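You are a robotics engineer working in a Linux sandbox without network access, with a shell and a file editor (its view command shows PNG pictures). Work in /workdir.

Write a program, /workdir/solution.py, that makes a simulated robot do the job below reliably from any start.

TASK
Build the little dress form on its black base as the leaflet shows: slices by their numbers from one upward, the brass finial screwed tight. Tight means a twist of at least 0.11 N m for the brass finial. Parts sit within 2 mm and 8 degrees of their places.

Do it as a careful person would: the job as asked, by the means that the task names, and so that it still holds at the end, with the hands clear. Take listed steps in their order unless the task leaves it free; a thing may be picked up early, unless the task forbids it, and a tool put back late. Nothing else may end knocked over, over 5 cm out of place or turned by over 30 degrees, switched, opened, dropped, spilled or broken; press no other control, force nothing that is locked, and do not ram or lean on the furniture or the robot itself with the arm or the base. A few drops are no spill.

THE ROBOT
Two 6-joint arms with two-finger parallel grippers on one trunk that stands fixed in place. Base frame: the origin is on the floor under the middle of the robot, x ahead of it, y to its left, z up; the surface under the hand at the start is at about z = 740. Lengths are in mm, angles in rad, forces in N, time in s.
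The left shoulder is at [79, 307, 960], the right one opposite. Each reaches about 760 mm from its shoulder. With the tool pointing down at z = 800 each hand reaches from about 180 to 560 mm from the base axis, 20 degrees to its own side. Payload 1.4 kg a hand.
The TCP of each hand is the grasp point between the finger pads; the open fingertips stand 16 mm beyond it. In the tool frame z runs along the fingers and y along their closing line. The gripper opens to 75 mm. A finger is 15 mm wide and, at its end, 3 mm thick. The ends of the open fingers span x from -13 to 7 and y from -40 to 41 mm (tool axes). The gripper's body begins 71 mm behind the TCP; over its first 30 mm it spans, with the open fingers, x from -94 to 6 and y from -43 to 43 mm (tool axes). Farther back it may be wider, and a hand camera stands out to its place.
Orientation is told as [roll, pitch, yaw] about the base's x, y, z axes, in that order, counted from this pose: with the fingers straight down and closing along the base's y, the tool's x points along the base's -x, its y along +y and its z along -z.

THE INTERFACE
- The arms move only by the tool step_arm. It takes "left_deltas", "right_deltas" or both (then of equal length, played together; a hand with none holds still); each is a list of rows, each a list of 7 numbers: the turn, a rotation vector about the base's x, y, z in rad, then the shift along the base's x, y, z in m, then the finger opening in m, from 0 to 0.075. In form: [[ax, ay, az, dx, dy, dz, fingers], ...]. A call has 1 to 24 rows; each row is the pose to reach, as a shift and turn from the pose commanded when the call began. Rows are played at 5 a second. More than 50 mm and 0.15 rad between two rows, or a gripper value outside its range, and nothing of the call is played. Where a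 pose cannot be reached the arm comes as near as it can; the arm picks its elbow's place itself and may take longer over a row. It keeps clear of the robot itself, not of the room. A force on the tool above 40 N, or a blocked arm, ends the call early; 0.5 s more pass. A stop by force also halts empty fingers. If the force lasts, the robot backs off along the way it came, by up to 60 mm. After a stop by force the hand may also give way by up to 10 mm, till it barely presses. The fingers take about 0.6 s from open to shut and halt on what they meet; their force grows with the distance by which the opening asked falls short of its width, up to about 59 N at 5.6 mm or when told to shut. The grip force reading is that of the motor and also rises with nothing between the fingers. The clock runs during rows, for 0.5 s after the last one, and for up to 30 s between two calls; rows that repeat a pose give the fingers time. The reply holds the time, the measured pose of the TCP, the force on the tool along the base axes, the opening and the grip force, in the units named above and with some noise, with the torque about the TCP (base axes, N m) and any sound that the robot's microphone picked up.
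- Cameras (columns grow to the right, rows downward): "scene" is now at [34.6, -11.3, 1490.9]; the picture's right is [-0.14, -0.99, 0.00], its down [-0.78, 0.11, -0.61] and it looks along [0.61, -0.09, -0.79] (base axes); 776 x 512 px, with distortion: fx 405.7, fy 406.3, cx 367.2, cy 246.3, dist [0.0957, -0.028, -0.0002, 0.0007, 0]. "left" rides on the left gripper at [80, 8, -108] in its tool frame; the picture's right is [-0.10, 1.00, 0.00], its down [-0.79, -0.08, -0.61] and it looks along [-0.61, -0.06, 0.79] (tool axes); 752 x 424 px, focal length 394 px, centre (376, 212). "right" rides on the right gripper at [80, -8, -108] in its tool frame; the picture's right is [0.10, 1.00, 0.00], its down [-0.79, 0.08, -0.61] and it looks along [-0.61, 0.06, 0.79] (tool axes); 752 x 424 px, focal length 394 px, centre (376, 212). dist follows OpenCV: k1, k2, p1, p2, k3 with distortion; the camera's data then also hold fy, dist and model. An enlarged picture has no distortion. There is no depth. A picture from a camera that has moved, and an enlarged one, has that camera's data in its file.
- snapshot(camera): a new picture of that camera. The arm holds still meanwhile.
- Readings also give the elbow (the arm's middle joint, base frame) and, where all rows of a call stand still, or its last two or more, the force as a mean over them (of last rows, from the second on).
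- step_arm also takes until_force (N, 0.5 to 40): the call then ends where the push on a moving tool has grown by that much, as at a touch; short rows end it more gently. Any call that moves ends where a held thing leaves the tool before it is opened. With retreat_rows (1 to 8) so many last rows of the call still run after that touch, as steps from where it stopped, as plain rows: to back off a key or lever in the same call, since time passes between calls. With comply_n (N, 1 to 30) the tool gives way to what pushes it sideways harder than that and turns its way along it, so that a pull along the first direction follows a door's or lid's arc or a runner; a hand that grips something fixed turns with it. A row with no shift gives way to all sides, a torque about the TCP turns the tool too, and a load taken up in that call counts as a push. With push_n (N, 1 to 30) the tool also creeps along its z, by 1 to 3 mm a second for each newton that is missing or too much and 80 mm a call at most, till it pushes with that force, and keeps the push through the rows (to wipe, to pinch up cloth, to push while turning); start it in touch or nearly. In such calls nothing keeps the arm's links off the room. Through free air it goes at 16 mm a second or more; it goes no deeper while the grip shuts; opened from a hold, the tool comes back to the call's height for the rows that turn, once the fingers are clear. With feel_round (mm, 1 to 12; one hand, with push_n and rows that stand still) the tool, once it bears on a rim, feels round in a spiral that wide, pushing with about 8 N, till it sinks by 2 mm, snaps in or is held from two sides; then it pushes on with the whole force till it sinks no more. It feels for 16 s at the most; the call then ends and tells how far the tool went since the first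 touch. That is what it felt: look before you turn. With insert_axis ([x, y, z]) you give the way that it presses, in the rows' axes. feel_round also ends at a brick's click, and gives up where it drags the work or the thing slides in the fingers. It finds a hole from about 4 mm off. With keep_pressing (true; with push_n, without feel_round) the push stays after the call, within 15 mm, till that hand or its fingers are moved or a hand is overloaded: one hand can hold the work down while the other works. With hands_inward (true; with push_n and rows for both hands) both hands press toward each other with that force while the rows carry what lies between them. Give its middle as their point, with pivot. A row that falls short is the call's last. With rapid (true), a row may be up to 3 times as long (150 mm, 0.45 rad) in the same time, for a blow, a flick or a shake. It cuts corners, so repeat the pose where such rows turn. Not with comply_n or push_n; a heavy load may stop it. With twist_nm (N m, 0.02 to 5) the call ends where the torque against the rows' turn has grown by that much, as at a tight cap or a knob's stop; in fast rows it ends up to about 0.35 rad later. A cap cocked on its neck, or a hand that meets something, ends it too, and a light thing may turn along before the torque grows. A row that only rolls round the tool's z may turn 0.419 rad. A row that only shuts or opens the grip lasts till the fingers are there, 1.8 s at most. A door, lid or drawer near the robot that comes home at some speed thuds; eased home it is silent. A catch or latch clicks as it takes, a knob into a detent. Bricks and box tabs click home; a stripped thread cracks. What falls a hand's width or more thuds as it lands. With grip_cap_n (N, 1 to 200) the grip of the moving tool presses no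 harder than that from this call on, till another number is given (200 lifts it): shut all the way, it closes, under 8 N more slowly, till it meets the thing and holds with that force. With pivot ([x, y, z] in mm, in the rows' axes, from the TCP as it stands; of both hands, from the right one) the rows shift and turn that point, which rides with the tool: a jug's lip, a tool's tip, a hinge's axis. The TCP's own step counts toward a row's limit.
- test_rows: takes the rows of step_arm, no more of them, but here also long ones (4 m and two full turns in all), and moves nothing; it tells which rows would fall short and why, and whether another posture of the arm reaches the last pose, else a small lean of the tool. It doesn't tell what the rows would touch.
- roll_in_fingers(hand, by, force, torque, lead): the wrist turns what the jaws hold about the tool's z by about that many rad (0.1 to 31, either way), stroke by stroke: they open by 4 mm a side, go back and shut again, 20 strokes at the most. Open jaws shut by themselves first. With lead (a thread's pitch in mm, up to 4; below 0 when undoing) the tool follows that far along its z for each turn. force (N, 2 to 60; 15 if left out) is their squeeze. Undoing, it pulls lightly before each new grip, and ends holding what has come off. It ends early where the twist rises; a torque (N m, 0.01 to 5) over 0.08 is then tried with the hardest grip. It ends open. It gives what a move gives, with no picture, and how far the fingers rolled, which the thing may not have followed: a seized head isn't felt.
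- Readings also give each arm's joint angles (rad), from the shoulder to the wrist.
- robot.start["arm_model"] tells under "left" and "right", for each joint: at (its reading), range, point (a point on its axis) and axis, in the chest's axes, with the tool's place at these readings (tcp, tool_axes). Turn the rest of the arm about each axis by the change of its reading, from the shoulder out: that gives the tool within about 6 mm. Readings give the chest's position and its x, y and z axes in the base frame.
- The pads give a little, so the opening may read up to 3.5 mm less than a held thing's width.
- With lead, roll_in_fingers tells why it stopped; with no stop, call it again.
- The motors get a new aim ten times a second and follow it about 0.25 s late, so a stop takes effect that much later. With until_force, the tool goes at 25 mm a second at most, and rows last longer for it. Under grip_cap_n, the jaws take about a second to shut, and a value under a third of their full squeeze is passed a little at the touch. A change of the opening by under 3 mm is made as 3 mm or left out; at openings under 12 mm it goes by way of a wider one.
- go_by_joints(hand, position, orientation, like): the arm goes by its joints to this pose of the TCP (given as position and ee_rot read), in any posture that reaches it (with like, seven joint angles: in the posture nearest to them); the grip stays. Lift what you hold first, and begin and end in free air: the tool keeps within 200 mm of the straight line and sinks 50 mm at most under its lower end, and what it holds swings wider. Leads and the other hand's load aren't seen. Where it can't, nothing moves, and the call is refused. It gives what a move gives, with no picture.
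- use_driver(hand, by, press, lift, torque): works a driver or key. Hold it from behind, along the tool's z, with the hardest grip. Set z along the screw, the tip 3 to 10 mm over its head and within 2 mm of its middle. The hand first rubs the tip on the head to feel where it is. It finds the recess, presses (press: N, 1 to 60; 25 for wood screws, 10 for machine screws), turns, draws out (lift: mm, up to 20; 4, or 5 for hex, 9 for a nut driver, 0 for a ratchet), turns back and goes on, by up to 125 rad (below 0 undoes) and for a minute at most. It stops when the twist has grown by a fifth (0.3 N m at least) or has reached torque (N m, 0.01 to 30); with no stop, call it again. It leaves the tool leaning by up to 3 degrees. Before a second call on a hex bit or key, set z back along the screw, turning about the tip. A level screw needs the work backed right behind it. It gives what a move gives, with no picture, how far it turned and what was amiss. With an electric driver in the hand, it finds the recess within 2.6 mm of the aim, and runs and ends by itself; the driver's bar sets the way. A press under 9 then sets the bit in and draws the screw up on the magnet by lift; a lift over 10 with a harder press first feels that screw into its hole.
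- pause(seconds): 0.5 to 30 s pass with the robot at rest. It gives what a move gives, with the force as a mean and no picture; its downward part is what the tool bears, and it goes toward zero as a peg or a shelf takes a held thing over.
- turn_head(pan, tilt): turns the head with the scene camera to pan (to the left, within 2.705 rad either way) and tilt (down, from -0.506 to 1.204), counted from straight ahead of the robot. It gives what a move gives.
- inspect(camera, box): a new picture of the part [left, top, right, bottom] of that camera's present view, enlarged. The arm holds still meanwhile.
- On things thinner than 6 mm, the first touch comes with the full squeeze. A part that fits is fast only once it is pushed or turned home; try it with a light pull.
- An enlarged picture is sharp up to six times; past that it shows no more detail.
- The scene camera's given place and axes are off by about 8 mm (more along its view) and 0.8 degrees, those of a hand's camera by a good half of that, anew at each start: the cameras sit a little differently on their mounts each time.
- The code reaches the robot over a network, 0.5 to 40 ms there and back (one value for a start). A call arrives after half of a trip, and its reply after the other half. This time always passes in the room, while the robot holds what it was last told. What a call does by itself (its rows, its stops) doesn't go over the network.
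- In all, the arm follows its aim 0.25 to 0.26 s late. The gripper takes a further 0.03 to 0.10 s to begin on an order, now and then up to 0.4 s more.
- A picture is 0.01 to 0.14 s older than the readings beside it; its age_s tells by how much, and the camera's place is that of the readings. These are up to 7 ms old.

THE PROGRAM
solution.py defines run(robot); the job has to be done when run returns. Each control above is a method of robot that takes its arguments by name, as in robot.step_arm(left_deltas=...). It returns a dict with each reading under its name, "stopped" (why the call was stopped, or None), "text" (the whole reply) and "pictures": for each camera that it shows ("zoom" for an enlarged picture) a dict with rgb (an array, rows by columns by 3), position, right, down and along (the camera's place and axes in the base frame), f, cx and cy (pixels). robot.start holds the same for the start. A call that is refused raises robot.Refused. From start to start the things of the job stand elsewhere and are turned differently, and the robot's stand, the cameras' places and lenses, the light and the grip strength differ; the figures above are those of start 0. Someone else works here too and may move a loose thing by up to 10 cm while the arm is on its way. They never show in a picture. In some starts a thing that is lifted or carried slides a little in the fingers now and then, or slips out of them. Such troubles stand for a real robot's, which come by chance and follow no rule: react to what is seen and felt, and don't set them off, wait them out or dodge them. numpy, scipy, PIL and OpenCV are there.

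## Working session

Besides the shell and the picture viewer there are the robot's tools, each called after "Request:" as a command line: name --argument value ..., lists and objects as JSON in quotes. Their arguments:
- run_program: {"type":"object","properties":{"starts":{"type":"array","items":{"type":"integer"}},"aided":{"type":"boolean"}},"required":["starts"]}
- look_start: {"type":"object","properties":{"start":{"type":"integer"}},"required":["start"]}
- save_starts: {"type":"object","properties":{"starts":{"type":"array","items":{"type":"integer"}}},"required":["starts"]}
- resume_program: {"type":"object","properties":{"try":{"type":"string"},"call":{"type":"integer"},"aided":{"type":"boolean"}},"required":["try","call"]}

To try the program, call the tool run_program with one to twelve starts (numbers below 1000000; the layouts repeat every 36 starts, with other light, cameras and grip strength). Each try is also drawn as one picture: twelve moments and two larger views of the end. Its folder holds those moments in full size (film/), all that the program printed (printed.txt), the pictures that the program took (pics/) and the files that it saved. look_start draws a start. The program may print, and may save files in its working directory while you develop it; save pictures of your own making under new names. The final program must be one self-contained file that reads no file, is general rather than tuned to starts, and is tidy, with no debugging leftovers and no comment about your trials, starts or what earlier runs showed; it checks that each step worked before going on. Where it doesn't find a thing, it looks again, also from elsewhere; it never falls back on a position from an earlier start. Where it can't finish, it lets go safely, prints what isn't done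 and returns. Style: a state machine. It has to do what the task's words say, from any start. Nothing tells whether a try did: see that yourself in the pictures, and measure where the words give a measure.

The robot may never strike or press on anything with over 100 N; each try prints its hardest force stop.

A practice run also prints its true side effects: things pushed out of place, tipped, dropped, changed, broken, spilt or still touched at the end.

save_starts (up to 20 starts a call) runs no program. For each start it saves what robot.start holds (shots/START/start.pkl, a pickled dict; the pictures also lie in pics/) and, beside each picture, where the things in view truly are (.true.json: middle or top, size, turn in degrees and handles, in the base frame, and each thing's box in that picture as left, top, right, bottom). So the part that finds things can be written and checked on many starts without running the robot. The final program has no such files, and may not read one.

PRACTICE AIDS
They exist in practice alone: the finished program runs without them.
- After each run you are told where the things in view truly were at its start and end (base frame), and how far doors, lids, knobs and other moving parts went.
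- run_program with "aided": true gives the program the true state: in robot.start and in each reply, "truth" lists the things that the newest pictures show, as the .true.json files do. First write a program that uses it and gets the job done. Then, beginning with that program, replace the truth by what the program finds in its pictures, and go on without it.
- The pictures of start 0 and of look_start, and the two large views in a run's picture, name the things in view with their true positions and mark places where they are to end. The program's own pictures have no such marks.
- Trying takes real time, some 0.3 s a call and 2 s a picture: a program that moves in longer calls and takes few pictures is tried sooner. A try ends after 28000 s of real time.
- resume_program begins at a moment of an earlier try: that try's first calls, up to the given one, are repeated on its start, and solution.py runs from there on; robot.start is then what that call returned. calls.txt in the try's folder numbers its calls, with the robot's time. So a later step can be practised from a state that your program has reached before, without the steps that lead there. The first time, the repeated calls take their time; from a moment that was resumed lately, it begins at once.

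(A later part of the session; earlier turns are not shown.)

```bash
cd /workdir; cat src/c_view.py src/d_arm.py
```

```text
# ---------------------------------------------------------------- finding shapes in a picture

FOUND = 0.4  # the least quality of a fit that is believed
FAINT = 0.28  # the same for things that stay where they are and show few edges


@dataclass
class Fit:
    pose: np.ndarray
    quality: float  # the share of the expected outline that the picture shows
    information: np.ndarray
    length: float  # of the expected outline


class View:
    """An undistorted picture with its camera's pose; covers lists the (shape, pose) of what may hide things."""

    def __init__(self, picture, camera, covers=()):
        self.rgb, self.camera, self.covers = picture["rgb"], camera, list(covers)
        self.f, self.centre = picture["f"], np.array([picture["cx"], picture["cy"]]) - 0.5
        self.size = np.array(self.rgb.shape[1::-1])
        self.layers, self.fields = {}, {}

    @property
    def eye(self):
        return self.camera[:3, 3]

    def project(self, points):
        local = (np.asarray(points, float) - self.eye) @ self.camera[:3, :3]
        return local[..., :2] / np.maximum(local[..., 2:], 1) * self.f + self.centre

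    def ray(self, pixels):
        slope = (np.asarray(pixels, float) - self.centre) / self.f
        return np.concatenate([slope, np.ones(slope.shape[:-1] + (1,))], -1) @ self.camera[:3, :3].T

    def scale(self, T):
        """Pixels for each mm at this pose."""
        return self.f / max(20.0, (T[:3, 3] - self.eye) @ self.camera[:3, 2])

    def inside(self, pixels, border=4):
        return ((pixels > border) & (pixels < self.size - 1 - border)).all(-1)

    @staticmethod
    def sample(image, pixels):
        pixels = pixels.astype(np.float32)
        return cv2.remap(image, pixels[..., 0], pixels[..., 1], cv2.INTER_LINEAR, borderMode=cv2.BORDER_REPLICATE)

    def tint(self, one, other):
        """The logarithm of the ratio of two colour channels, which shadows hardly change."""
        rgb = cv2.GaussianBlur(self.rgb.astype(np.float32), (0, 0), min(self.f / 1500 + 0.3, 1.2)) + 4
        return np.log(rgb[..., one] / rgb[..., other])

    def brass(self):
        """How much of each pixel shows brass, with its white highlights filled in."""
        mask = np.clip((self.tint(1, 2) - 0.45) / 0.25, 0, 1)
        solid = ndimage.binary_fill_holes(cv2.morphologyEx(mask, cv2.MORPH_CLOSE, np.ones((5, 5))) > 0.5)
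        return np.maximum(mask, ndimage.binary_erosion(solid, border_value=1))

    def tones(self, knurled=False):
        """The picture as edges are sought in it; for a knurled part the brass is painted over in one colour."""
        if knurled not in self.layers:
            rgb = self.rgb.astype(np.float32)
            if knurled:
                rgb += self.brass()[..., None] * (np.float32([255, 200, 0]) - rgb)
            self.layers[knurled] = cv2.GaussianBlur(np.sqrt(rgb + 6) * 16, (0, 0), 1.0)
        return self.layers[knurled]

    def outline(self, shape, T):
        """The edge points in sight: their places, pixels, normals in the picture and lengths."""
        index = shape.seen(apply(inv(T), self.eye))
        points = apply(T, shape.points[index])
        pixels = self.project(points)
        along = (self.project(points + 0.1 * shape.tangent[index] @ T[:3, :3].T) - pixels) * 10
        free = self.inside(pixels)
        for cover, at in self.covers:
            if cover is not shape:
                back = inv(at)
                for faces in cover.bodies:
                    free[free] = ~hidden(apply(back, points[free]), apply(back, self.eye), faces, cover.skin)
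        length = norm(along) / self.scale(T) * shape.length[index]
        return points[free], pixels[free], (unit(along)[:, ::-1] * [1, -1])[free], length[free]

    def field(self, step, knurled):
        """The direction of edges, as doubled angles, on a grid of step pixels."""
        if (step, knurled) not in self.fields:
            small = cv2.resize(self.tones(knurled), None, fx=1 / step, fy=1 / step, interpolation=cv2.INTER_AREA)
            gx, gy = cv2.Sobel(small, -1, 1, 0) / 8, cv2.Sobel(small, -1, 0, 1) / 8
            doubled = np.stack([(gx * gx - gy * gy).sum(2), 2 * (gx * gy).sum(2)], -1)
            self.fields[step, knurled] = cv2.GaussianBlur(doubled / (norm(doubled)[..., None] + 30), (0, 0), 0.9)
        return self.fields[step, knurled]

    def slide(self, shape, T, reach, grain=0.8):
        """The best shift of a shape across the picture within reach: its score and the shifted pose."""
        scale = self.scale(T)
        step = max(1, round(scale * grain))
        field, span = self.field(step, shape.knurled), int(reach * scale / step) + 1
        _, pixels, normal, length = self.outline(shape, T)
        if len(pixels) < 10:
            return -1.0, T
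        cells = np.minimum(np.round((pixels + 0.5) / step - 0.5).astype(int), np.array(field.shape[1::-1]) - 1)
        low, high = cells.min(0), cells.max(0) + 1
        pattern = np.zeros((high[1] - low[1], high[0] - low[0], 2), np.float32)
        doubled = np.c_[normal[:, 0] ** 2 - normal[:, 1] ** 2, 2 * normal[:, 0] * normal[:, 1]]
        np.add.at(pattern, (cells[:, 1] - low[1], cells[:, 0] - low[0]), doubled * length[:, None])
        area = np.pad(field, ((span, span), (span, span), (0, 0)))[low[1]:high[1] + 2 * span, low[0]:high[0] + 2 * span]
        _, score, _, at = cv2.minMaxLoc(cv2.matchTemplate(area, pattern, cv2.TM_CCORR))
        return score / length.sum(), shift(*self.camera[:3, :2] @ ((np.array(at) - span) * step / scale)) @ T

    def edges(self, shape, T, reach):
        """For each outline point: how a nudge moves it, its distance to the picture's edge, its weight and length."""
        points, pixels, normal, length = self.outline(shape, T)
        if len(points) < 10:
            return None
        scale = self.scale(T)
        width = max(reach * scale, 1.5)
        offsets = np.arange(-int(1.5 * width) - 3, int(1.5 * width) + 4)
        across = pixels[:, None] + normal[:, None] * offsets[:, None]
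        along = normal[:, None, ::-1] * [1, -1] * min(2.0, 0.4 * scale)
        profile = sum(self.sample(self.tones(shape.knurled), across + along * k) for k in (-1, 0, 1)) / 3
        slope = norm(profile[:, 2:] - profile[:, :-2]) / 2
        a, b, c, offsets = slope[:, :-2], slope[:, 1:-1], slope[:, 2:], offsets[2:-2]
        score = np.where((b >= a) & (b > c), b / (b + 8) * np.exp(-0.5 * (offsets / width) ** 2), 0)
        best = np.arange(len(score)), score.argmax(1)
        a, b, c = a[best], b[best], c[best]
        distance = (offsets[best[1]] + np.clip(0.5 * (a - c) / np.minimum(a - 2 * b + c, -1e-6), -0.5, 0.5)) / scale
        local = (points - self.eye) @ self.camera[:3, :3]
        rate = np.c_[normal, -(normal * local[:, :2]).sum(1) / local[:, 2]] * (self.f / local[:, 2:] / scale)
        rate = rate @ self.camera[:3, :3].T
        weight = length * (score[best] > 0) * b * b / (b * b + 16)
        return np.c_[np.cross(points - T[:3, 3], rate), rate], distance, weight, length

    def fit(self, shape, T, prior, trust, reaches=(2, 1.2, 0.8, 0.5, 0.35, 0.35)):
        """Pull the shape from pose T onto the picture's edges; trust is the information in the prior pose."""
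        finest = 0.5 / self.scale(T)
        for reach in reaches:
            edges = self.edges(shape, T, reach)
            if edges is None:
                return Fit(T, 0.0, np.zeros((6, 6)), 0.0)
            rate, distance, weight, length = edges
            spread, pull, x = max(0.4 * reach, finest), trust @ gap(prior, T), np.zeros(6)
            for _ in range(4):
                weighted = rate.T * (weight / (1 + ((distance - rate @ x) / spread) ** 2) ** 2 / spread ** 2 / 8)
                x = np.linalg.solve(weighted @ rate + trust, weighted @ distance + pull)
            T = nudge(T, x)
        met = abs(distance - rate @ x) < max(0.3, 1.5 * finest)
        return Fit(T, float((weight * met).sum() / length.sum()), weighted @ rate, float(length.sum()))

    def scatter(self, fit):
        """The covariance of a fit's place; sizes tell little about distance, so it is wide along the line of sight."""
        ray = fit.pose[:3, 3] - self.eye
        own = inv(fit.information / 4 + weights(0.015, 50))[3:, 3:]
        return own + np.outer(ray, ray) * 0.015 ** 2 + np.eye(3) * (0.05 / max(fit.quality, 0.01) ** 2) ** 2

    def find(self, shape, prior, trust, reach, turns=(np.eye(4),)):
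        """Search for the shape within reach of the prior pose, also along the line of sight and in several turns."""
        sight = unit(prior[:3, 3] - self.eye)
        spread = np.sqrt(sight @ inv(trust)[3:, 3:] @ sight)
        step = 0.035 * norm(prior[:3, 3] - self.eye)
        count = int(min(2 * spread, reach) / step + 0.5)
        starts = [self.slide(shape, shift(*sight * step * k) @ prior @ turned, reach)
                  for k in range(-count, count + 1) for turned in turns]
        starts = [T for _, T in sorted(starts, key=lambda start: -start[0])[:3]]
        fits = [self.fit(shape, T, prior if len(turns) == 1 else pose(T[:3, :3], prior[:3, 3]), trust) for T in starts]
        if reach < 10:
            fits.append(self.fit(shape, prior, prior, trust, (1, 0.7, 0.5, 0.35, 0.35)))
        return max(fits, key=lambda fit: fit.quality)


# ---------------------------------------------------------------- one arm: friction, calibration, camera

FRICTION = np.array([[-7, 0, -22, -25, -14, -12], [6, 0, 15, 22, 14, 12]]) / 1000  # lead that moves a joint down, up
JUMPINESS = np.array([0.5, 0.6, 1.0, 1.6, 1.2, 1.4]) / 1000
SUBSETS = np.array(list(itertools.product((0, 1), repeat=6)), float)
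MODEL_SPREAD = np.r_[0.02, 0.04, 0.04, 0.045, 0.03, 0.03, 3e-5, 4e-5, 1.5e-4, 1.5e-4, 0.01, 0.01, 0.014, [12.0] * 3]
CHARTED = inv(weights([0.006, 0.006, 0.03], [1.5, 1.5, 0.8]))  # the covariance of a pose that the head has measured


def camera_pose(picture):
    return pose(np.array([picture["right"], picture["down"], picture["along"]]).T, picture["position"])


def zoom_box(picture, camera, point, radius):
    """The part of a camera's picture that holds a ball, in the picture's own proportions."""
    size = np.array(picture["rgb"].shape[1::-1])
    local = apply(inv(camera), point)
    slope = local[:2] / max(local[2], 20.0)
    square = slope @ slope
    k1, k2 = picture.get("dist", (0, 0))[:2]
    pixel = slope * (1 + k1 * square + k2 * square ** 2) * picture["f"] + [picture["cx"], picture["cy"]]
    half = size / 2 * np.clip(2 * picture["f"] * radius / max(local[2], 20.0) / size[1], 1 / 6, 0.99)
    pixel = np.clip(pixel, half, size - half)
    return [int(v) for v in (*(pixel - half), *(pixel + half))]


class Arm:
    """Moves in joint space, leads each joint by its friction and learns how its readings differ from the truth."""

    def __init__(self, robot, hand, readings):
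        self.robot, self.hand, self.readings = robot, hand, readings
        self.lens = robot.start["pictures"][hand]
        self.mount = inv(self.read) @ camera_pose(self.lens)
        self.errors, self.doubt = np.zeros(16), np.diag(MODEL_SPREAD ** 2)
        self.command, self.opening, self.force = self.q, 75.0, 200
        self.grit, self.stuck = np.ones((2, 6)), np.zeros((2, 6))  # friction as learnt; leads that moved nothing
        self.load = None  # the name of the held part and its pose in the tool frame

    @property
    def read(self):
        roll, pitch, yaw = self.readings[self.hand + "_ee_rot"]
        return shift(*self.readings[self.hand + "_position"]) @ turn(2, yaw) @ turn(1, pitch) @ turn(0, roll) @ DOWN

    @property
    def q(self):
        """The joint angles that agree best with their own readings and with that of the tool's pose."""
        q = np.delete(self.readings[self.hand + "_joint angles"], 2)
        frames = chain(self.hand, q)
        J = jacobian(self.hand, frames, frames[-1][:3, 3])
        weighted = J.T @ weights(0.0007, 0.12)
        return q + np.linalg.solve(weighted @ J + np.eye(6) / 0.0008 ** 2, weighted @ gap(self.read, frames[-1]))

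    @property
    def pose(self):
        return self.model(self.q)

    @property
    def held(self):
        return self.pose @ self.load[1]

    @property
    def width(self):
        return self.readings[self.hand + "_opening"]

    def bend(self, q, errors):
        """What each joint's true angle exceeds its reading by: an offset and the sag under the hand's weight."""
        frames = chain(self.hand, q)
        lever = jacobian(self.hand, frames, frames[5][..., :3, 3] - 60 * frames[5][..., :3, 2])[..., 5, :]
        return errors[:6] + np.r_[0, errors[6:10], 0] * lever

    def stand(self, errors):
        at = shift(*shoulder(self.hand))
        return nudge(at, errors[10:]) @ inv(at)

    def frames(self, q, errors=None):
        errors = self.errors if errors is None else errors
        stand = self.stand(errors)
        return [stand @ frame for frame in chain(self.hand, q + self.bend(q, errors))]

    def model(self, q, errors=None):
        return self.frames(q, errors)[-1]

    def solve(self, T):
        q = joints(self.hand, inv(self.stand(self.errors)) @ T)
        return q - self.bend(q - self.bend(q, self.errors), self.errors)

    def sensitivity(self, T):
        """How the seen pose of a thing at T changes with each error of the model."""
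        q = self.q
        local = inv(self.model(q)) @ T
        return np.array([gap(self.model(q, self.errors + step) @ local, T) / step.sum()
                         for step in np.diag(MODEL_SPREAD / 50)]).T

    def learn(self, fit, expected, spread):
        """Correct the model by a thing that was expected at a pose with this covariance; returns its pose anew."""
        local, shared = inv(self.pose) @ fit.pose, self.doubt @ self.sensitivity(expected).T
        trust = inv(spread)
        self.errors = self.errors - shared @ trust @ gap(fit.pose, expected)
        self.doubt = self.doubt - shared @ (trust - trust @ inv(trust + fit.information / 4) @ trust) @ shared.T
        self.doubt += np.diag(MODEL_SPREAD / 100) ** 2
        return self.pose @ local

    def call(self, control, **arguments):
        reply = getattr(self.robot, control)(**arguments)
        self.readings.update(reply)
        return reply

    def jump(self, q):
        """Go by joints; this also tells the program anew which pose the arm is commanded to."""
        T = chain(self.hand, q)[-1]
        angles = Rotation.from_matrix((T @ DOWN)[:3, :3]).as_euler("xyz")
        self.call("go_by_joints", hand=self.hand, position=T[:3, 3].tolist(), orientation=angles.tolist(),
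                  like=np.insert(q, 2, 0).tolist())
        self.command = q

    def rows(self, commands):
        origin = chain(self.hand, self.command)[-1]
        return [(np.r_[gap(T, origin), self.opening] / [1, 1, 1, 1000, 1000, 1000, 1000]).tolist()
                for T in chain(self.hand, np.array(commands))[-1]]

    def play(self, commands, hold=0, **options):
        """Send joint commands as rows, cut to the length that a row may have; true if a twist limit ended them."""
        steps, last = [], self.command
        for q in np.clip(commands, LOW + 0.004, HIGH - 0.004):
            change = gap(chain(self.hand, q)[-1], chain(self.hand, last)[-1])
            count = int(max(norm(change[:3]) / 0.125, norm(change[3:]) / 42, abs(q - last).max() / 0.14)) + 1
            steps += list(np.linspace(last, q, count + 1)[1:])
            last = q
        steps += [last] * hold
        for first in range(0, len(steps), 24):
            batch = steps[first:first + 24]
            reply = self.call("step_arm", **{self.hand + "_deltas": self.rows(batch)}, **options)
            self.command = self.q if reply["stopped"] else batch[-1]
            if "twist_nm" in options and "torque grew" in (reply["stopped"] or ""):
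                return True
            if reply["stopped"] or "out of reach" in reply["text"]:
                self.jump(self.q)
                raise Trouble(f"the {self.hand} arm was stopped: {reply['stopped'] or 'a pose was out of reach'}")
        return False

    def friction(self, q):
        """The leads at which each joint stops going down and going up; the shoulder's grow with the weight on it."""
        reach = norm(chain(self.hand, q)[5][:2, 3] - shoulder(self.hand)[:2])
        return self.grit * (FRICTION + np.outer([-0.002 - 6.5e-5 * reach, 0.008 + 3.5e-5 * reach], np.eye(6)[1]))

    def arrive(self, commands, goal, free=True):
        """Play commands, let the joints creep in, then slacken them so that none slips on; free if nothing is touched."""
        before, edges = self.q, self.friction(goal)
        self.play(list(commands) + [commands[-1]] * 2 + [goal + edges.mean(0)])
        lead, moved = commands[-1] - self.q, self.q - before
        pushed = np.array([lead < edges[0] / 2, lead > edges[1] / 2])
        self.stuck = np.where(pushed, lead, np.where(abs(moved) > 0.003, 0, self.stuck))
        if free:
            slid = pushed & (abs(moved) > 0.004)
            self.grit = np.clip(self.grit * np.where(slid, 0.8 + 0.2 * lead / edges, 1), 0.6, 2.2)

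    def follow(self, path, exact=False, free=True, **options):
        """Move through joint waypoints."""
        anchor, lead, commands = self.q, self.command - self.q, []
        for q in path:
            moves = abs(q - anchor) > 0.0015
            down, up = self.friction(q)
            lead = np.where(moves, np.where(q > anchor, up, down), lead)
            anchor = np.where(moves, q, anchor)
            commands.append(anchor + lead)
        self.stuck = np.zeros((2, 6))
        return self.arrive(commands, anchor, free) if exact else self.play(commands, **options)

    def line(self, T, step=15.0):
        """Joint waypoints along the straight way to pose T."""
        start = self.pose
        change = gap(T, start)
        count = int(max(norm(change[3:]) / step, norm(change[:3]) / (step / 200))) + 1
        path = self.solve(np.array([nudge(start, change * k / count) for k in range(1, count + 1)]))
        if np.isnan(path).any() or (path < LOW).any() or (path > HIGH).any():
            raise Trouble(f"the {self.hand} arm cannot go straight there")
        return path

    def correct(self, change, point, scale):
        """Nudge the tool about a point with those joints that do so most surely; scale weighs the six errors."""
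        q = self.q
        J = jacobian(self.hand, chain(self.hand, q), point) * scale[:, None]
        options = J * SUBSETS[:, None, :]
        moves = np.linalg.solve(options.swapaxes(1, 2) @ options + 1e-3 * np.eye(6),
                                ((change * scale) @ options)[..., None])[..., 0]
        edges = self.friction(q)
        edge, stuck = (np.where(moves > 0, pair[1], pair[0]) for pair in (edges, self.stuck))
        lead = np.sign(moves) * np.maximum(abs(0.9 * edge + moves), abs(stuck + 0.5 * moves) + 0.001)
        likely = (moves + 0.7 * (lead - 0.9 * edge - moves)) * SUBSETS
        noise = (JUMPINESS * SUBSETS) ** 2 + (0.1 * moves) ** 2
        best = (norm(likely @ J.T - change * scale) ** 2 + noise @ (J ** 2).sum(0))[1:].argmin() + 1
        self.arrive([q + np.where(SUBSETS[best] > 0, lead[best], edges.mean(0))], q + likely[best])

    def settle(self, T, within, offset=np.eye(4), scale=(30, 30, 25, 1, 1, 1), tries=12):
        """Bring the frame at offset from the TCP to pose T as the joints read it; returns the weighted error."""
        for tried in range(tries + 1):
            now = self.pose @ offset
            change = gap(T, now)
            if norm(change * scale) < within * (1 + 0.1 * tried) or tried == tries:
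                return norm(change * scale)
            self.correct(change, now[:3, 3], np.array(scale, float))

    def glide(self, T, step=15.0, exact=False, free=True):
        self.follow(self.line(T, step), exact, free)

    def jaws(self, opening):
        self.opening = min(float(opening), 75.0)
        self.play([self.command], hold=1)

    def grip(self, width, force=200):
        """Shut the jaws on something that should be this wide."""
        self.opening = 0.0
        self.play([self.command], hold=1, **({} if force == self.force else {"grip_cap_n": force}))
        self.force = force
        if not width - 4.5 < self.width < width + 3:
            raise Trouble(f"the jaws shut to {self.width:.1f} mm on something {width:.1f} mm wide")

    def let_go(self, back=30.0):
        """Open the jaws a little and draw them off what they held."""
        self.jaws(self.width + 16)
        self.load = None
        self.glide(shift(z=5) @ self.pose @ shift(z=-back))

    def look(self, point=None, radius=60.0):
        """A picture of the hand's camera, enlarged about a ball if one is given."""
        camera = self.pose @ self.mount
        if point is None:
            picture = self.robot.snapshot(camera=self.hand)["pictures"][self.hand]
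        else:
            box = zoom_box(self.lens, camera, point, radius)
            picture = self.robot.inspect(camera=self.hand, box=box)["pictures"]["zoom"]
        covers = [(fingers(self.width), self.pose)]
        if self.load:
            covers.append((SHAPE[self.load[0]], self.held))
        return View(picture, camera, covers)

    def sight(self, shapes, T, what, covers=(), least=FOUND):
        """Look for a thing that is charted at T, by any of these shapes, and learn from it; its pose for this arm."""
        J = self.sensitivity(T)
        spread = CHARTED + J @ self.doubt @ J.T
        reach = np.clip(3 * np.sqrt(np.diag(spread)[3:].max()), 6, 80)
        view = self.look(apply(T, shapes[0].middle), shapes[0].radius + reach)
        view.covers += covers
        fit = max((view.find(shape, T, inv(spread), reach) for shape in shapes), key=lambda fit: fit.quality)
        if fit.quality < least or fit.length < 25:
            raise Trouble(f"the {what} is not where it was last seen")
        return self.learn(fit, T, spread)

    def follow_load(self, view, loose=False):
        """Find the held part anew in a picture of this hand's camera; loose if it may have shifted a good deal."""
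        name, shape = self.load[0], SHAPE[self.load[0]]
        if self.width < 5:
            raise Trouble(f"the {name} has left the fingers")
        fit = view.fit(shape, self.held, self.held, weights(0.01, 0.5), (0.8, 0.5, 0.35, 0.35))
        if loose or fit.quality < 0.55:
            fit = max(fit, view.find(shape, self.held, weights(0.06, 2.5), 6), key=lambda one: one.quality)
        if fit.quality < FOUND:
            raise Trouble(f"the {name} is not where it was gripped")
        self.load = name, inv(self.pose) @ fit.pose
        view.covers[-1] = shape, fit.pose

    def find_fingers(self):
        """Learn where the camera sits on the hand from where it sees the fingers."""
        view = self.look(self.pose[:3, 3], 55)
        fit = view.find(view.covers[0][0], self.pose, weights(0.004, 5), 16)
        if fit.quality > 0.5:
            self.mount = inv(fit.pose) @ view.camera
        return fit.quality > 0.5
```

```bash
cd /workdir; cat src/e_plan.py src/f_gauge.py
```

```text
# ---------------------------------------------------------------- grips, obstacles and ways

PITCHES = np.radians([14, 21, 28, 34, 40, 46, 50, 53, 56])
BACK_OFF = 80.0  # how far the hand stands back along its fingers before and after a grip
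TRUNK = np.array([[-300.0, -470.0, 760.0], [165.0, 470.0, 900.0]])
FINGER_BALLS = np.array([[0, 1, 11, 7], [-2, 3, -2, 10], [-16, 3, -8, 9], [-6, 7, -22, 15], [-30, 5, -24, 13],
                         [-8, 13, -48, 19], [-42, 12, -48, 20], [-74, 12, -56, 20]], float)
HAND_BALLS = np.array([[-16, -24, -84, 27], [-16, 24, -84, 27], [-72, -24, -84, 27], [-72, 24, -84, 27],
                       [-44, 0, -118, 38], [-44, 0, -166, 48], [22, 0, -108, 14], [52, 0, -112, 12]], float)
FOREARM_BALLS = np.array([[245, 0, 60, 52], [185, 0, 60, 45], [125, 0, 60, 45], [65, 0, 55, 50]], float)


@dataclass
class Grip:
    pose: np.ndarray  # of the TCP in the part's frame
    width: float
    opening: float
    cost: float


@dataclass
class Move:
    cost: float
    arm: Arm
    grip: Grip
    goal: np.ndarray  # where the part is to be let go
    final: bool  # whether that is its seat


def pinch(point, yaw, pitch, depth):
    """The tool pose whose fingertips cover a point and reach depth below it."""
    T = tool(yaw, pitch)
    ahead = min(depth * (1 / np.tan(pitch) - np.tan(pitch)) / 2, 5.0)
    corner = np.array(point) - [ahead * np.cos(yaw), ahead * np.sin(yaw), depth]
    return shift(*corner - apply(T, [6, 0, 16])) @ T


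def grips(name):
    """Keyed parts are taken by the peg, face to face or slanted face to far corner; round ones by their wall."""
    spare = 11.0 if name == "stem" else 18.0
    if name == "finial":
        holds = [(-0.5, yaw, 21.8, pitch) for yaw in (0, np.pi) for pitch in (-0.42, -0.22, 0.0, 0.22, 0.45, 0.7)]
        holds += [(4.15, yaw, 26.3, pitch) for yaw in (-np.pi / 2, np.pi / 2) for pitch in np.linspace(0.1, 0.8, 6)]
        return [Grip(inv(LYING) @ shift(x, 0, 10.9) @ tool(yaw, pitch) @ shift(z=-10.5), width, width + spare,
                     2 * (pitch + 0.25) ** 2) for x, yaw, width, pitch in holds]
    if name in ("neck", "disc"):
        height, depth, width = (10.0, 6.0, 30.0) if name == "neck" else (5.0, 4.0, 32.0)
        holds = [((0, 0, height), yaw, depth, width, 0.0) for yaw in np.radians(np.arange(0, 360, 15))]
    else:
        height, slant = HEIGHT[name] + 5.0, np.radians(20.5)
        holds = [((0, 0, height), yaw, 3.8, 12.0, 0.6) for yaw in (0, np.pi)]
        holds += [((-1.4 * side, 2.2, height), yaw - side * slant, 3.8, 21.5, 0.0)
                  for side in (-1, 1) for yaw in (-np.pi / 2, np.pi / 2)]
    return [Grip(pinch(point, yaw, pitch, depth), width, width + spare, cost + 10 * (pitch - 0.66) ** 2)
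            for point, yaw, depth, width, cost in holds for pitch in PITCHES]


def held_take(arm):
    """The grip that an arm has already, as a take: (arm, grips, their costs)."""
    return arm, [Grip(inv(arm.load[1]), arm.width, arm.width + 14, 0.0)], np.zeros(1)


def part_balls(name, T):
    """Balls of (x, y, z, radius) that cover a part."""
    shape = SHAPE[name]
    half = np.ptp(shape.points, axis=0) / 2
    radius = max(half[1], half[2]) + 2
    reach = max(half[0] - half[1], 0)
    return np.array([[*apply(T, shape.middle + [x, 0, 0]), radius] for x in ({-reach, 0, reach})])


def arm_balls(arm, Q, opening, load=None, tips=True):
    """Balls that cover the forearm, the hand and its load: their centres for each row of joint angles, and radii."""
    jaws = np.concatenate([(FINGER_BALLS[0 if tips else 3:] + [0, opening / 2, 0, 0]) * [1, s, 1, 1] for s in (1, -1)])
    balls = np.concatenate([jaws, HAND_BALLS, [[84, -8 * SIDE[arm.hand], -113, 20]]]
                           + ([part_balls(*load)] if load else []))
    frames = arm.frames(np.atleast_2d(Q))
    centres = [points[:, :3] @ frame[:, :3, :3].swapaxes(1, 2) + frame[:, None, :3, 3]
               for points, frame in ((balls, frames[6]), (FOREARM_BALLS, frames[2]))]
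    return np.concatenate(centres, 1), np.r_[balls[:, 3], FOREARM_BALLS[:, 3]]


def in_camera(arm, Q, point):
    """A point in the frame of the hand's camera, for each row of joint angles."""
    cameras = arm.model(Q) @ arm.mount
    return ((point - cameras[:, :3, 3])[:, None] @ cameras[:, :3, :3])[:, 0]


def part_posts(name, T):
    """Upright cylinders of (x, y, radius, top) that cover a part."""
    shape = SHAPE[name]
    top = apply(T, shape.points)[:, 2].max()
    if lean(T) > 0.3:
        return [[*apply(T, shape.middle)[:2], shape.radius, top]]
    half = np.ptp(shape.points, axis=0) / 2
    reach = max(half[0] - half[1], 0)
    posts = [[*apply(T, shape.middle + [x, 0, 0])[:2], half[1] + 1, T[2, 3] + HEIGHT[name]] for x in {-reach, 0, reach}]
    return posts + [[T[0, 3], T[1, 3], 4.0 if name == "neck" else 13.0, top]]


class Room:
    """What stands where, and the room that this leaves to the arms."""

    def __init__(self):
        self.base = None
        self.loose = {}  # poses of the parts that lie on the table
        self.built = 0  # how many parts of ORDER stand, the base among them
        self.fixtures = np.zeros((0, 4))
        self.spots = np.zeros((0, 2))  # places on the table top that are far enough from its edges

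    def seat(self, name):
        return self.base @ shift(z=SEAT[name])

    def things(self, without=()):
        stacked = [(name, self.seat(name)) for name in ORDER[:self.built]]
        return [(name, T) for name, T in stacked + list(self.loose.items()) if name not in without]

    def covers(self):
        return [(SHAPE[name], T) for name, T in self.things()]

    def posts(self, without=()):
        return np.concatenate([self.fixtures] + [part_posts(name, T) for name, T in self.things(without)])

    @staticmethod
    def clearance(arm, Q, posts, opening, load=None, tips=True, other=None):
        """The least distance from the arm and its load to anything, for each row of joint angles."""
        centres, radii = arm_balls(arm, Q, opening, load, tips)
        aside = np.hypot(centres[..., :1] - posts[:, 0], centres[..., 1:2] - posts[:, 1]) - posts[:, 2]
        above = centres[..., 2:] - posts[:, 3]
        things = np.hypot(np.maximum(aside, 0), np.maximum(above, 0)).min(-1)
        own = apply(inv(arm.stand(arm.errors)), centres)
        trunk = norm(np.maximum(np.maximum(TRUNK[0] - own, own - TRUNK[1]), 0))
        column = np.hypot(norm(own[..., :2] - shoulder(arm.hand)[:2]), np.maximum(own[..., 2] - 980, 0)) - 90
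        nearest = np.minimum(np.minimum(things, centres[..., 2] - TABLE), np.minimum(trunk, column))
        if other is not None:
            nearest = np.minimum(nearest, (norm(centres[:, :, None] - other[0].reshape(-1, 3))
                                           - np.tile(other[1], len(other[0])) - 25).min(-1))
        return np.nan_to_num((nearest - radii).min(-1), nan=-99.0)

    def route(self, arm, goal, other):
        """Joint waypoints from where the arm is to the goal, by way of up to two free poses."""
        posts, start, balls = self.posts(), arm.q, arm_balls(other, other.q, other.opening, other.load)

        def room(Q):
            return self.clearance(arm, Q, posts, arm.opening, arm.load, other=balls)

        def leg(a, b):
            return np.linspace(a, b, int((abs(b - a) * [1.5, 1.5, 1.2, 1, 1, 1]).max() / 0.05) + 2)

        def clear(a, b):
            Q = leg(a, b)
            away = np.minimum(norm(Q - start), norm(Q - goal))
            return (room(Q) > np.minimum(ends + 60 * away, wanted)).all()

        ends = min(room([start, goal]).min() - 2, 20)
        random = np.random.default_rng(0)
        pool = np.concatenate([(start + (goal - start) * random.random((600, 1)) + random.normal(0, spread, (600, 6)))
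                               for spread in (0.15, 0.3, 0.5)])
        pool = pool[slack(pool) > 0.08]
        pool = pool[(arm.model(pool)[:, 2, 2] < 0.1) & (room(pool) > 30)]
        pool = pool[np.argsort(norm(pool - start) + norm(pool - goal))]
        for wanted in (28, 14):
            stops = [] if clear(start, goal) else None
            firsts, lasts = [], []
            for q in pool[:0 if stops == [] else 400]:
                first, last = clear(start, q), clear(q, goal)
                if first and last:
                    stops = [q]
                    break
                firsts += [q] * int(first)
                lasts += [q] * int(last)
            if stops is None:
                stops = next(([a, b] for a in firsts[:15] for b in lasts[:15] if clear(a, b)), None)
            if stops is not None:
                corners = [start] + stops + [goal]
                return np.concatenate([leg(a, b)[::-2][::-1] for a, b in zip(corners, corners[1:])])
        raise Trouble(f"no free way for the {arm.hand} arm")

    def grip_costs(self, arm, T, options, posts, back=BACK_OFF, rise=35.0):
        """For each grip, how awkward it is to take or leave a part at T; infinite where it cannot be done."""
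        at = T @ np.array([grip.pose for grip in options])
        Q = arm.solve(np.stack([at, at @ shift(z=-back / 2), at @ shift(z=-back), shift(z=rise) @ at], 1))
        spare = np.minimum(slack(Q).min(1), slack(Q[:, 0]) - 0.02)
        costs = np.full(len(options), np.inf)
        for i in np.nonzero(spare > 0.06)[0]:
            room = self.clearance(arm, Q[i], posts, options[i].opening, tips=False).min()
            if room > 0:
                costs[i] = options[i].cost + 4 * max(0.3 - spare[i], 0) + max(22 - room, 0) / 12 + max(6 - room, 0)
        return costs

    def seat_costs(self, arm, name, options):
        """For each grip, how awkward it is to seat the part, and the seat turned as suits that grip best."""
        posts, seat = self.posts([name]), self.seat(name)
        seats = seat @ turn(2, np.radians(np.arange(0, 360, 15) if name in ROUND else [0]))
        costs = np.array([self.grip_costs(arm, T, options, posts, 40, 42) for T in seats])
        if name == "finial":  # its first turn is made in the same grip
            costs = np.max([np.roll(costs, k, 0) for k in range(5)], 0)
        return costs.min(0), seats[costs.argmin(0)]

    def watch_post(self, watcher, arm, T):
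        """Joint angles at which the idle arm sees a seat across the line of sight of the tool that works at T."""
        grid = np.meshgrid([240, 300, 360, 420], [120, 200, 280, 360, 440], [-0.5, -0.25, 0, 0.25, 0.5])
        x, y, askew = (axis.ravel() for axis in grid)
        spots = np.c_[x, -SIDE[watcher.hand] * y, np.full(len(x), max(T[2, 3] + 10, 890))]
        ray = T[:3, 3] - [0, 0, 25] - spots
        Q = watcher.solve(shift(*spots.T) @ tool(np.arctan2(ray[:, 1], ray[:, 0]) + askew,
                                                1.1 + np.arctan2(ray[:, 2], norm(ray[:, :2]))))
        Q = np.concatenate([Q, [watcher.q]])
        ray = T[:3, 3] - [0, 0, 25] - (watcher.model(Q) @ watcher.mount)[:, :3, 3]
        local = unit(in_camera(watcher, Q, T[:3, 3] - [0, 0, 25]))
        framed = (abs(local[:, 0]) < 0.56) & (local[:, 1] < -0.05) & (local[:, 1] > -0.33) & (local[:, 2] > 0)
        balls = arm_balls(arm, arm.solve(np.array([T, T @ shift(z=-40), shift(z=40) @ T])), 40)
        room = self.clearance(watcher, Q, self.posts(), watcher.opening, other=balls)
        across = abs(np.sin(np.arctan2(ray[:, 1], ray[:, 0]) - heading(T @ DOWN)))
        costs = (4 * (1 - across) + abs(norm(ray) - 400) / 200 + np.maximum(70 - room, 0) / 30 + abs(local[:, 0])
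                 + 3 * abs(ray[:, 2]) / norm(ray) + 0.8 * (norm(Q - watcher.q) > 0))
        costs = np.where(framed & (slack(Q) > 0.1) & (room > 15), costs, np.inf)
        if not np.isfinite(costs).any():
            raise Trouble("no place from which to watch the seat")
        return Q[costs.argmin()]

    def lookout(self, arm, other, point, side):
        """Joint angles at which the hand's camera looks down at a point, from about this bearing off the shoulder."""
        away, bearing, height, askew = (axis.ravel() for axis in np.meshgrid(
            [120, 200, 280, 360, 440], np.arange(-1.2, 1.3, 0.15), [930, 980, 1040, 1100], [-0.3, 0, 0.3]))
        towards = point - shoulder(arm.hand)
        yaw = np.arctan2(towards[1], towards[0]) + bearing
        pitch = np.maximum(np.arctan2(away + 60, height + 110 - point[2]) - 0.45, 0)
        Q = arm.solve(shift(point[0] - away * np.cos(yaw), point[1] - away * np.sin(yaw), height) @ tool(yaw + askew, pitch))
        local = in_camera(arm, Q, point)
        room = self.clearance(arm, Q, self.posts(), arm.opening, other=arm_balls(other, other.q, other.opening))
        slope = local[:, :2] / local[:, 2:]
        costs = abs(bearing - side) + norm(local) / 200 + 2 * norm(slope - [0, -0.2])
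        return Q[np.where((slack(Q) > 0.2) & (room > 70), costs, np.inf).argmin()]

    def showing(self, arm, watcher):
        """Joint angles that turn the underside of the held part towards the watcher's camera."""
        camera = watcher.pose @ watcher.mount
        Q = np.random.default_rng(0).uniform([-0.5, -0.5, 0.8, -1.3, 0.4, -1.8], [1.3, 1.0, 2.4, 1.3, 2.7, 1.8], (60000, 6))
        part = inv(camera) @ chain(arm.hand, Q)[-1] @ arm.load[1]
        ray = unit(part[:, :3, 3])
        costs = (6 * (1 - (ray * part[:, :3, 2]).sum(1)) + abs(norm(part[:, :3, 3]) - 300) / 200 + norm(Q - arm.q) / 2)
        index = np.nonzero((abs(ray[:, 0]) < 0.55) & (ray[:, 1] < -0.05) & (ray[:, 1] > -0.35) & (ray[:, 2] > 0))[0]
        index = index[np.argsort(costs[index])[:200]]
        room = self.clearance(arm, Q[index], self.posts(), arm.opening, arm.load,
                              other=arm_balls(watcher, watcher.q, watcher.opening))
        return Q[index[(room > 45).argmax()]]

    def free_spots(self, name):
        """Places where a part can be put down in any direction, and how much room is left round it."""
        posts = self.posts([name])
        room = (norm(self.spots[:, None] - posts[:, :2]) - posts[:, 2]).min(1) - SHAPE[name].radius
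        return self.spots[room > 10], room[room > 10]

    def direct_move(self, name, takes):
        """The best of the takes, given as (arm, grips, costs), that carries the part straight to its seat."""
        moves = []
        for arm, options, taking in takes:
            seating, seats = self.seat_costs(arm, name, options)
            i = (taking + seating).argmin()
            moves.append(Move(taking[i] + seating[i], arm, options[i], seats[i], True))
        return min(moves, key=lambda move: move.cost)

    def staging_move(self, name, takes, arms, origin):
        """The best of the takes that puts the part down where a second grip can carry it to its seat."""
        posts = self.posts([name])
        spots, room = self.free_spots(name)
        yaws = np.radians(np.arange(0, 360, 15))
        places = (shift(spots[:, :1], spots[:, 1:], TABLE) @ turn(2, yaws)).reshape(-1, 4, 4)
        places = places @ LYING if name == "finial" else places
        extra = np.repeat(np.maximum(50 - room, 0) / 40 + norm(spots - origin[:2]) / 600, len(yaws))

        def shortlist(choices):
            picked = {}
            for cost, a, i in sorted((cost, a, i) for a, choice in enumerate(choices) for i, cost in enumerate(choice[2])):
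                if np.isfinite(cost) and len(picked) < 8:
                    picked.setdefault((a, i // 3), (cost, choices[a][0], choices[a][1][i]))
            return list(picked.values())

        def guess(choices):
            return np.min([cost + 4 * np.maximum(0.5 - slack(joints(arm.hand, places @ grip.pose)), 0)
                           for cost, arm, grip in choices], 0)

        firsts = shortlist(takes)
        seconds = shortlist([(arm, grips(name), self.seat_costs(arm, name, grips(name))[0]) for arm in arms])
        best = Move(np.inf, None, None, None, False)
        if not (firsts and seconds and len(places)):
            return best
        guesses = extra + guess(firsts) + guess(seconds)
        for tried, k in enumerate(np.argsort(guesses)[:600]):
            if best.arm and (tried > 60 or guesses[k] > best.cost):
                break
            first = [cost + self.grip_costs(arm, places[k], [grip], posts)[0] for cost, arm, grip in firsts]
            second = min(cost + self.grip_costs(arm, places[k], [grip], posts)[0] for cost, arm, grip in seconds)
            if min(first) + second + extra[k] < best.cost:
                best = Move(min(first) + second + extra[k], *firsts[np.argmin(first)][1:], places[k], False)
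        return best

    def staging(self, name, arms, holder):
        """How to put down the part that the holder has in its hand."""
        move = self.staging_move(name, [held_take(holder)], arms, holder.held[:3, 3])
        if not move.arm:
            raise Trouble("there is no place to put it down")
        return move

    def plan(self, name, arms, holder=None):
        """How to move a part that lies on the table, or that the holder has in its hand."""
        if holder:
            takes = [held_take(holder)]
        else:
            takes = [(arm, grips(name), self.grip_costs(arm, self.loose[name], grips(name), self.posts([name])))
                     for arm in arms]
        move = self.direct_move(name, takes)
        if move.cost > (5 if holder else 3):
            staging = self.staging_move(name, takes, arms, (holder.held if holder else self.loose[name])[:3, 3])
            move = staging if staging.cost + 1 < move.cost else move
        if not np.isfinite(move.cost):
            raise Trouble(f"no way to bring the {name} to its seat")
        return move


# ---------------------------------------------------------------- measuring a held part against the stack

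ALIGNING = np.array([18, 18, 15, 1, 1, 0.35])  # how much each error counts when a part is lined up with its peg


class Gauge:
    """Tracks the held part against the top of the stack, with the holder's camera and, from the side, the watcher's."""

    def __init__(self, arm, watcher, shape, top, side_top, twist):
        self.arm, self.watcher, self.shape = arm, watcher, shape
        self.top, self.side_top = top, side_top  # the seat as each of the two arms knows it
        self.twist, self.spread, self.below = twist, np.eye(3) * 1.5 ** 2, None

    @property
    def goal(self):
        return self.top @ self.twist

    @property
    def error(self):
        """The nudge that takes the seat to the held part."""
        return gap(self.arm.held, self.goal)

    def fuse(self, place, scatter):
        surprise = place - self.top[:3, 3]
        excess = max(1.0, surprise @ inv(self.spread + scatter) @ surprise / 16)
        gain = self.spread @ inv(self.spread + scatter * excess)
        self.top = shift(*gain @ surprise) @ self.top
        self.spread = self.spread - gain @ self.spread

    def measure(self, apart=True):
        """The error, measured anew; the stack's height is only taken while the part is apart from it."""
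        arm, part = self.arm, SHAPE[self.arm.load[0]]
        self.spread = self.spread + np.eye(3) * 0.8 ** 2
        middle, radius = (arm.held[:3, 3] + self.top[:3, 3]) / 2, max(part.radius + 4, 34)
        view = arm.look(middle, radius)
        arm.follow_load(view)
        if apart:
            fit = view.find(self.shape, self.top, weights([0.008, 0.008, 0.02], 1.5), 3)
            self.fuse(fit.pose[:3, 3], view.scatter(fit))
        side = self.watcher.look(middle, radius)
        across = shift(*self.side_top[:3, 3] - self.top[:3, 3])
        side.covers += [(shape, across @ T) for shape, T in view.covers]
        if apart:
            self.below = side.find(self.shape, self.side_top, weights([0.008, 0.008, 0.02], 1.0), 3)
        below = self.below
        side.covers.append((self.shape, below.pose))
        above = side.find(part, shift(*below.pose[:3, 3] - self.top[:3, 3]) @ arm.held, weights(0.015, 2.0), 5)
        self.fuse(arm.held[:3, 3] - above.pose[:3, 3] + below.pose[:3, 3], side.scatter(above) + side.scatter(below))
        return self.error

    def hover(self, height, aside=(0, 0)):
        self.arm.glide(shift(*aside, height) @ self.goal @ inv(self.arm.load[1]), 10, True)

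    def align(self, height, aside, floor=-np.inf):
        """Bring the held part to this height over its seat and this far aside; false if it is found below the floor."""
        target = np.r_[0, 0, 0, aside, height]
        self.hover(height + 1, aside)
        for tried in range(6):
            error = self.measure()
            if error[5] < floor or norm((error - target) * ALIGNING) < 0.75 + 0.08 * tried:
                break
            self.arm.settle(shift(*target[3:]) @ self.goal, 0.64, self.arm.load[1], ALIGNING, 5)
        return error[5] >= floor

    def sink(self, height, aside=(0, 0)):
        """Lower the held part towards this height; returns the height that it gets to."""
        self.arm.glide(shift(*np.r_[aside, height] - self.error[3:]) @ self.arm.pose, 3, True, False)
        return self.measure(apart=False)[5]

    def released(self, name):
        """What each camera that sees the released part makes of it: the nudge from its seat to it."""
        shape = SHAPE[name]
        for arm, top in ((self.arm, self.top), (self.watcher, self.below.pose if self.below else self.side_top)):
            goal = top @ self.twist
            fit = arm.look(apply(goal, shape.middle), shape.radius + 14).find(shape, goal, weights(0.04, [2, 2, 4]), 12)
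            if fit.quality > 0.35:
                yield gap(fit.pose, goal)
```

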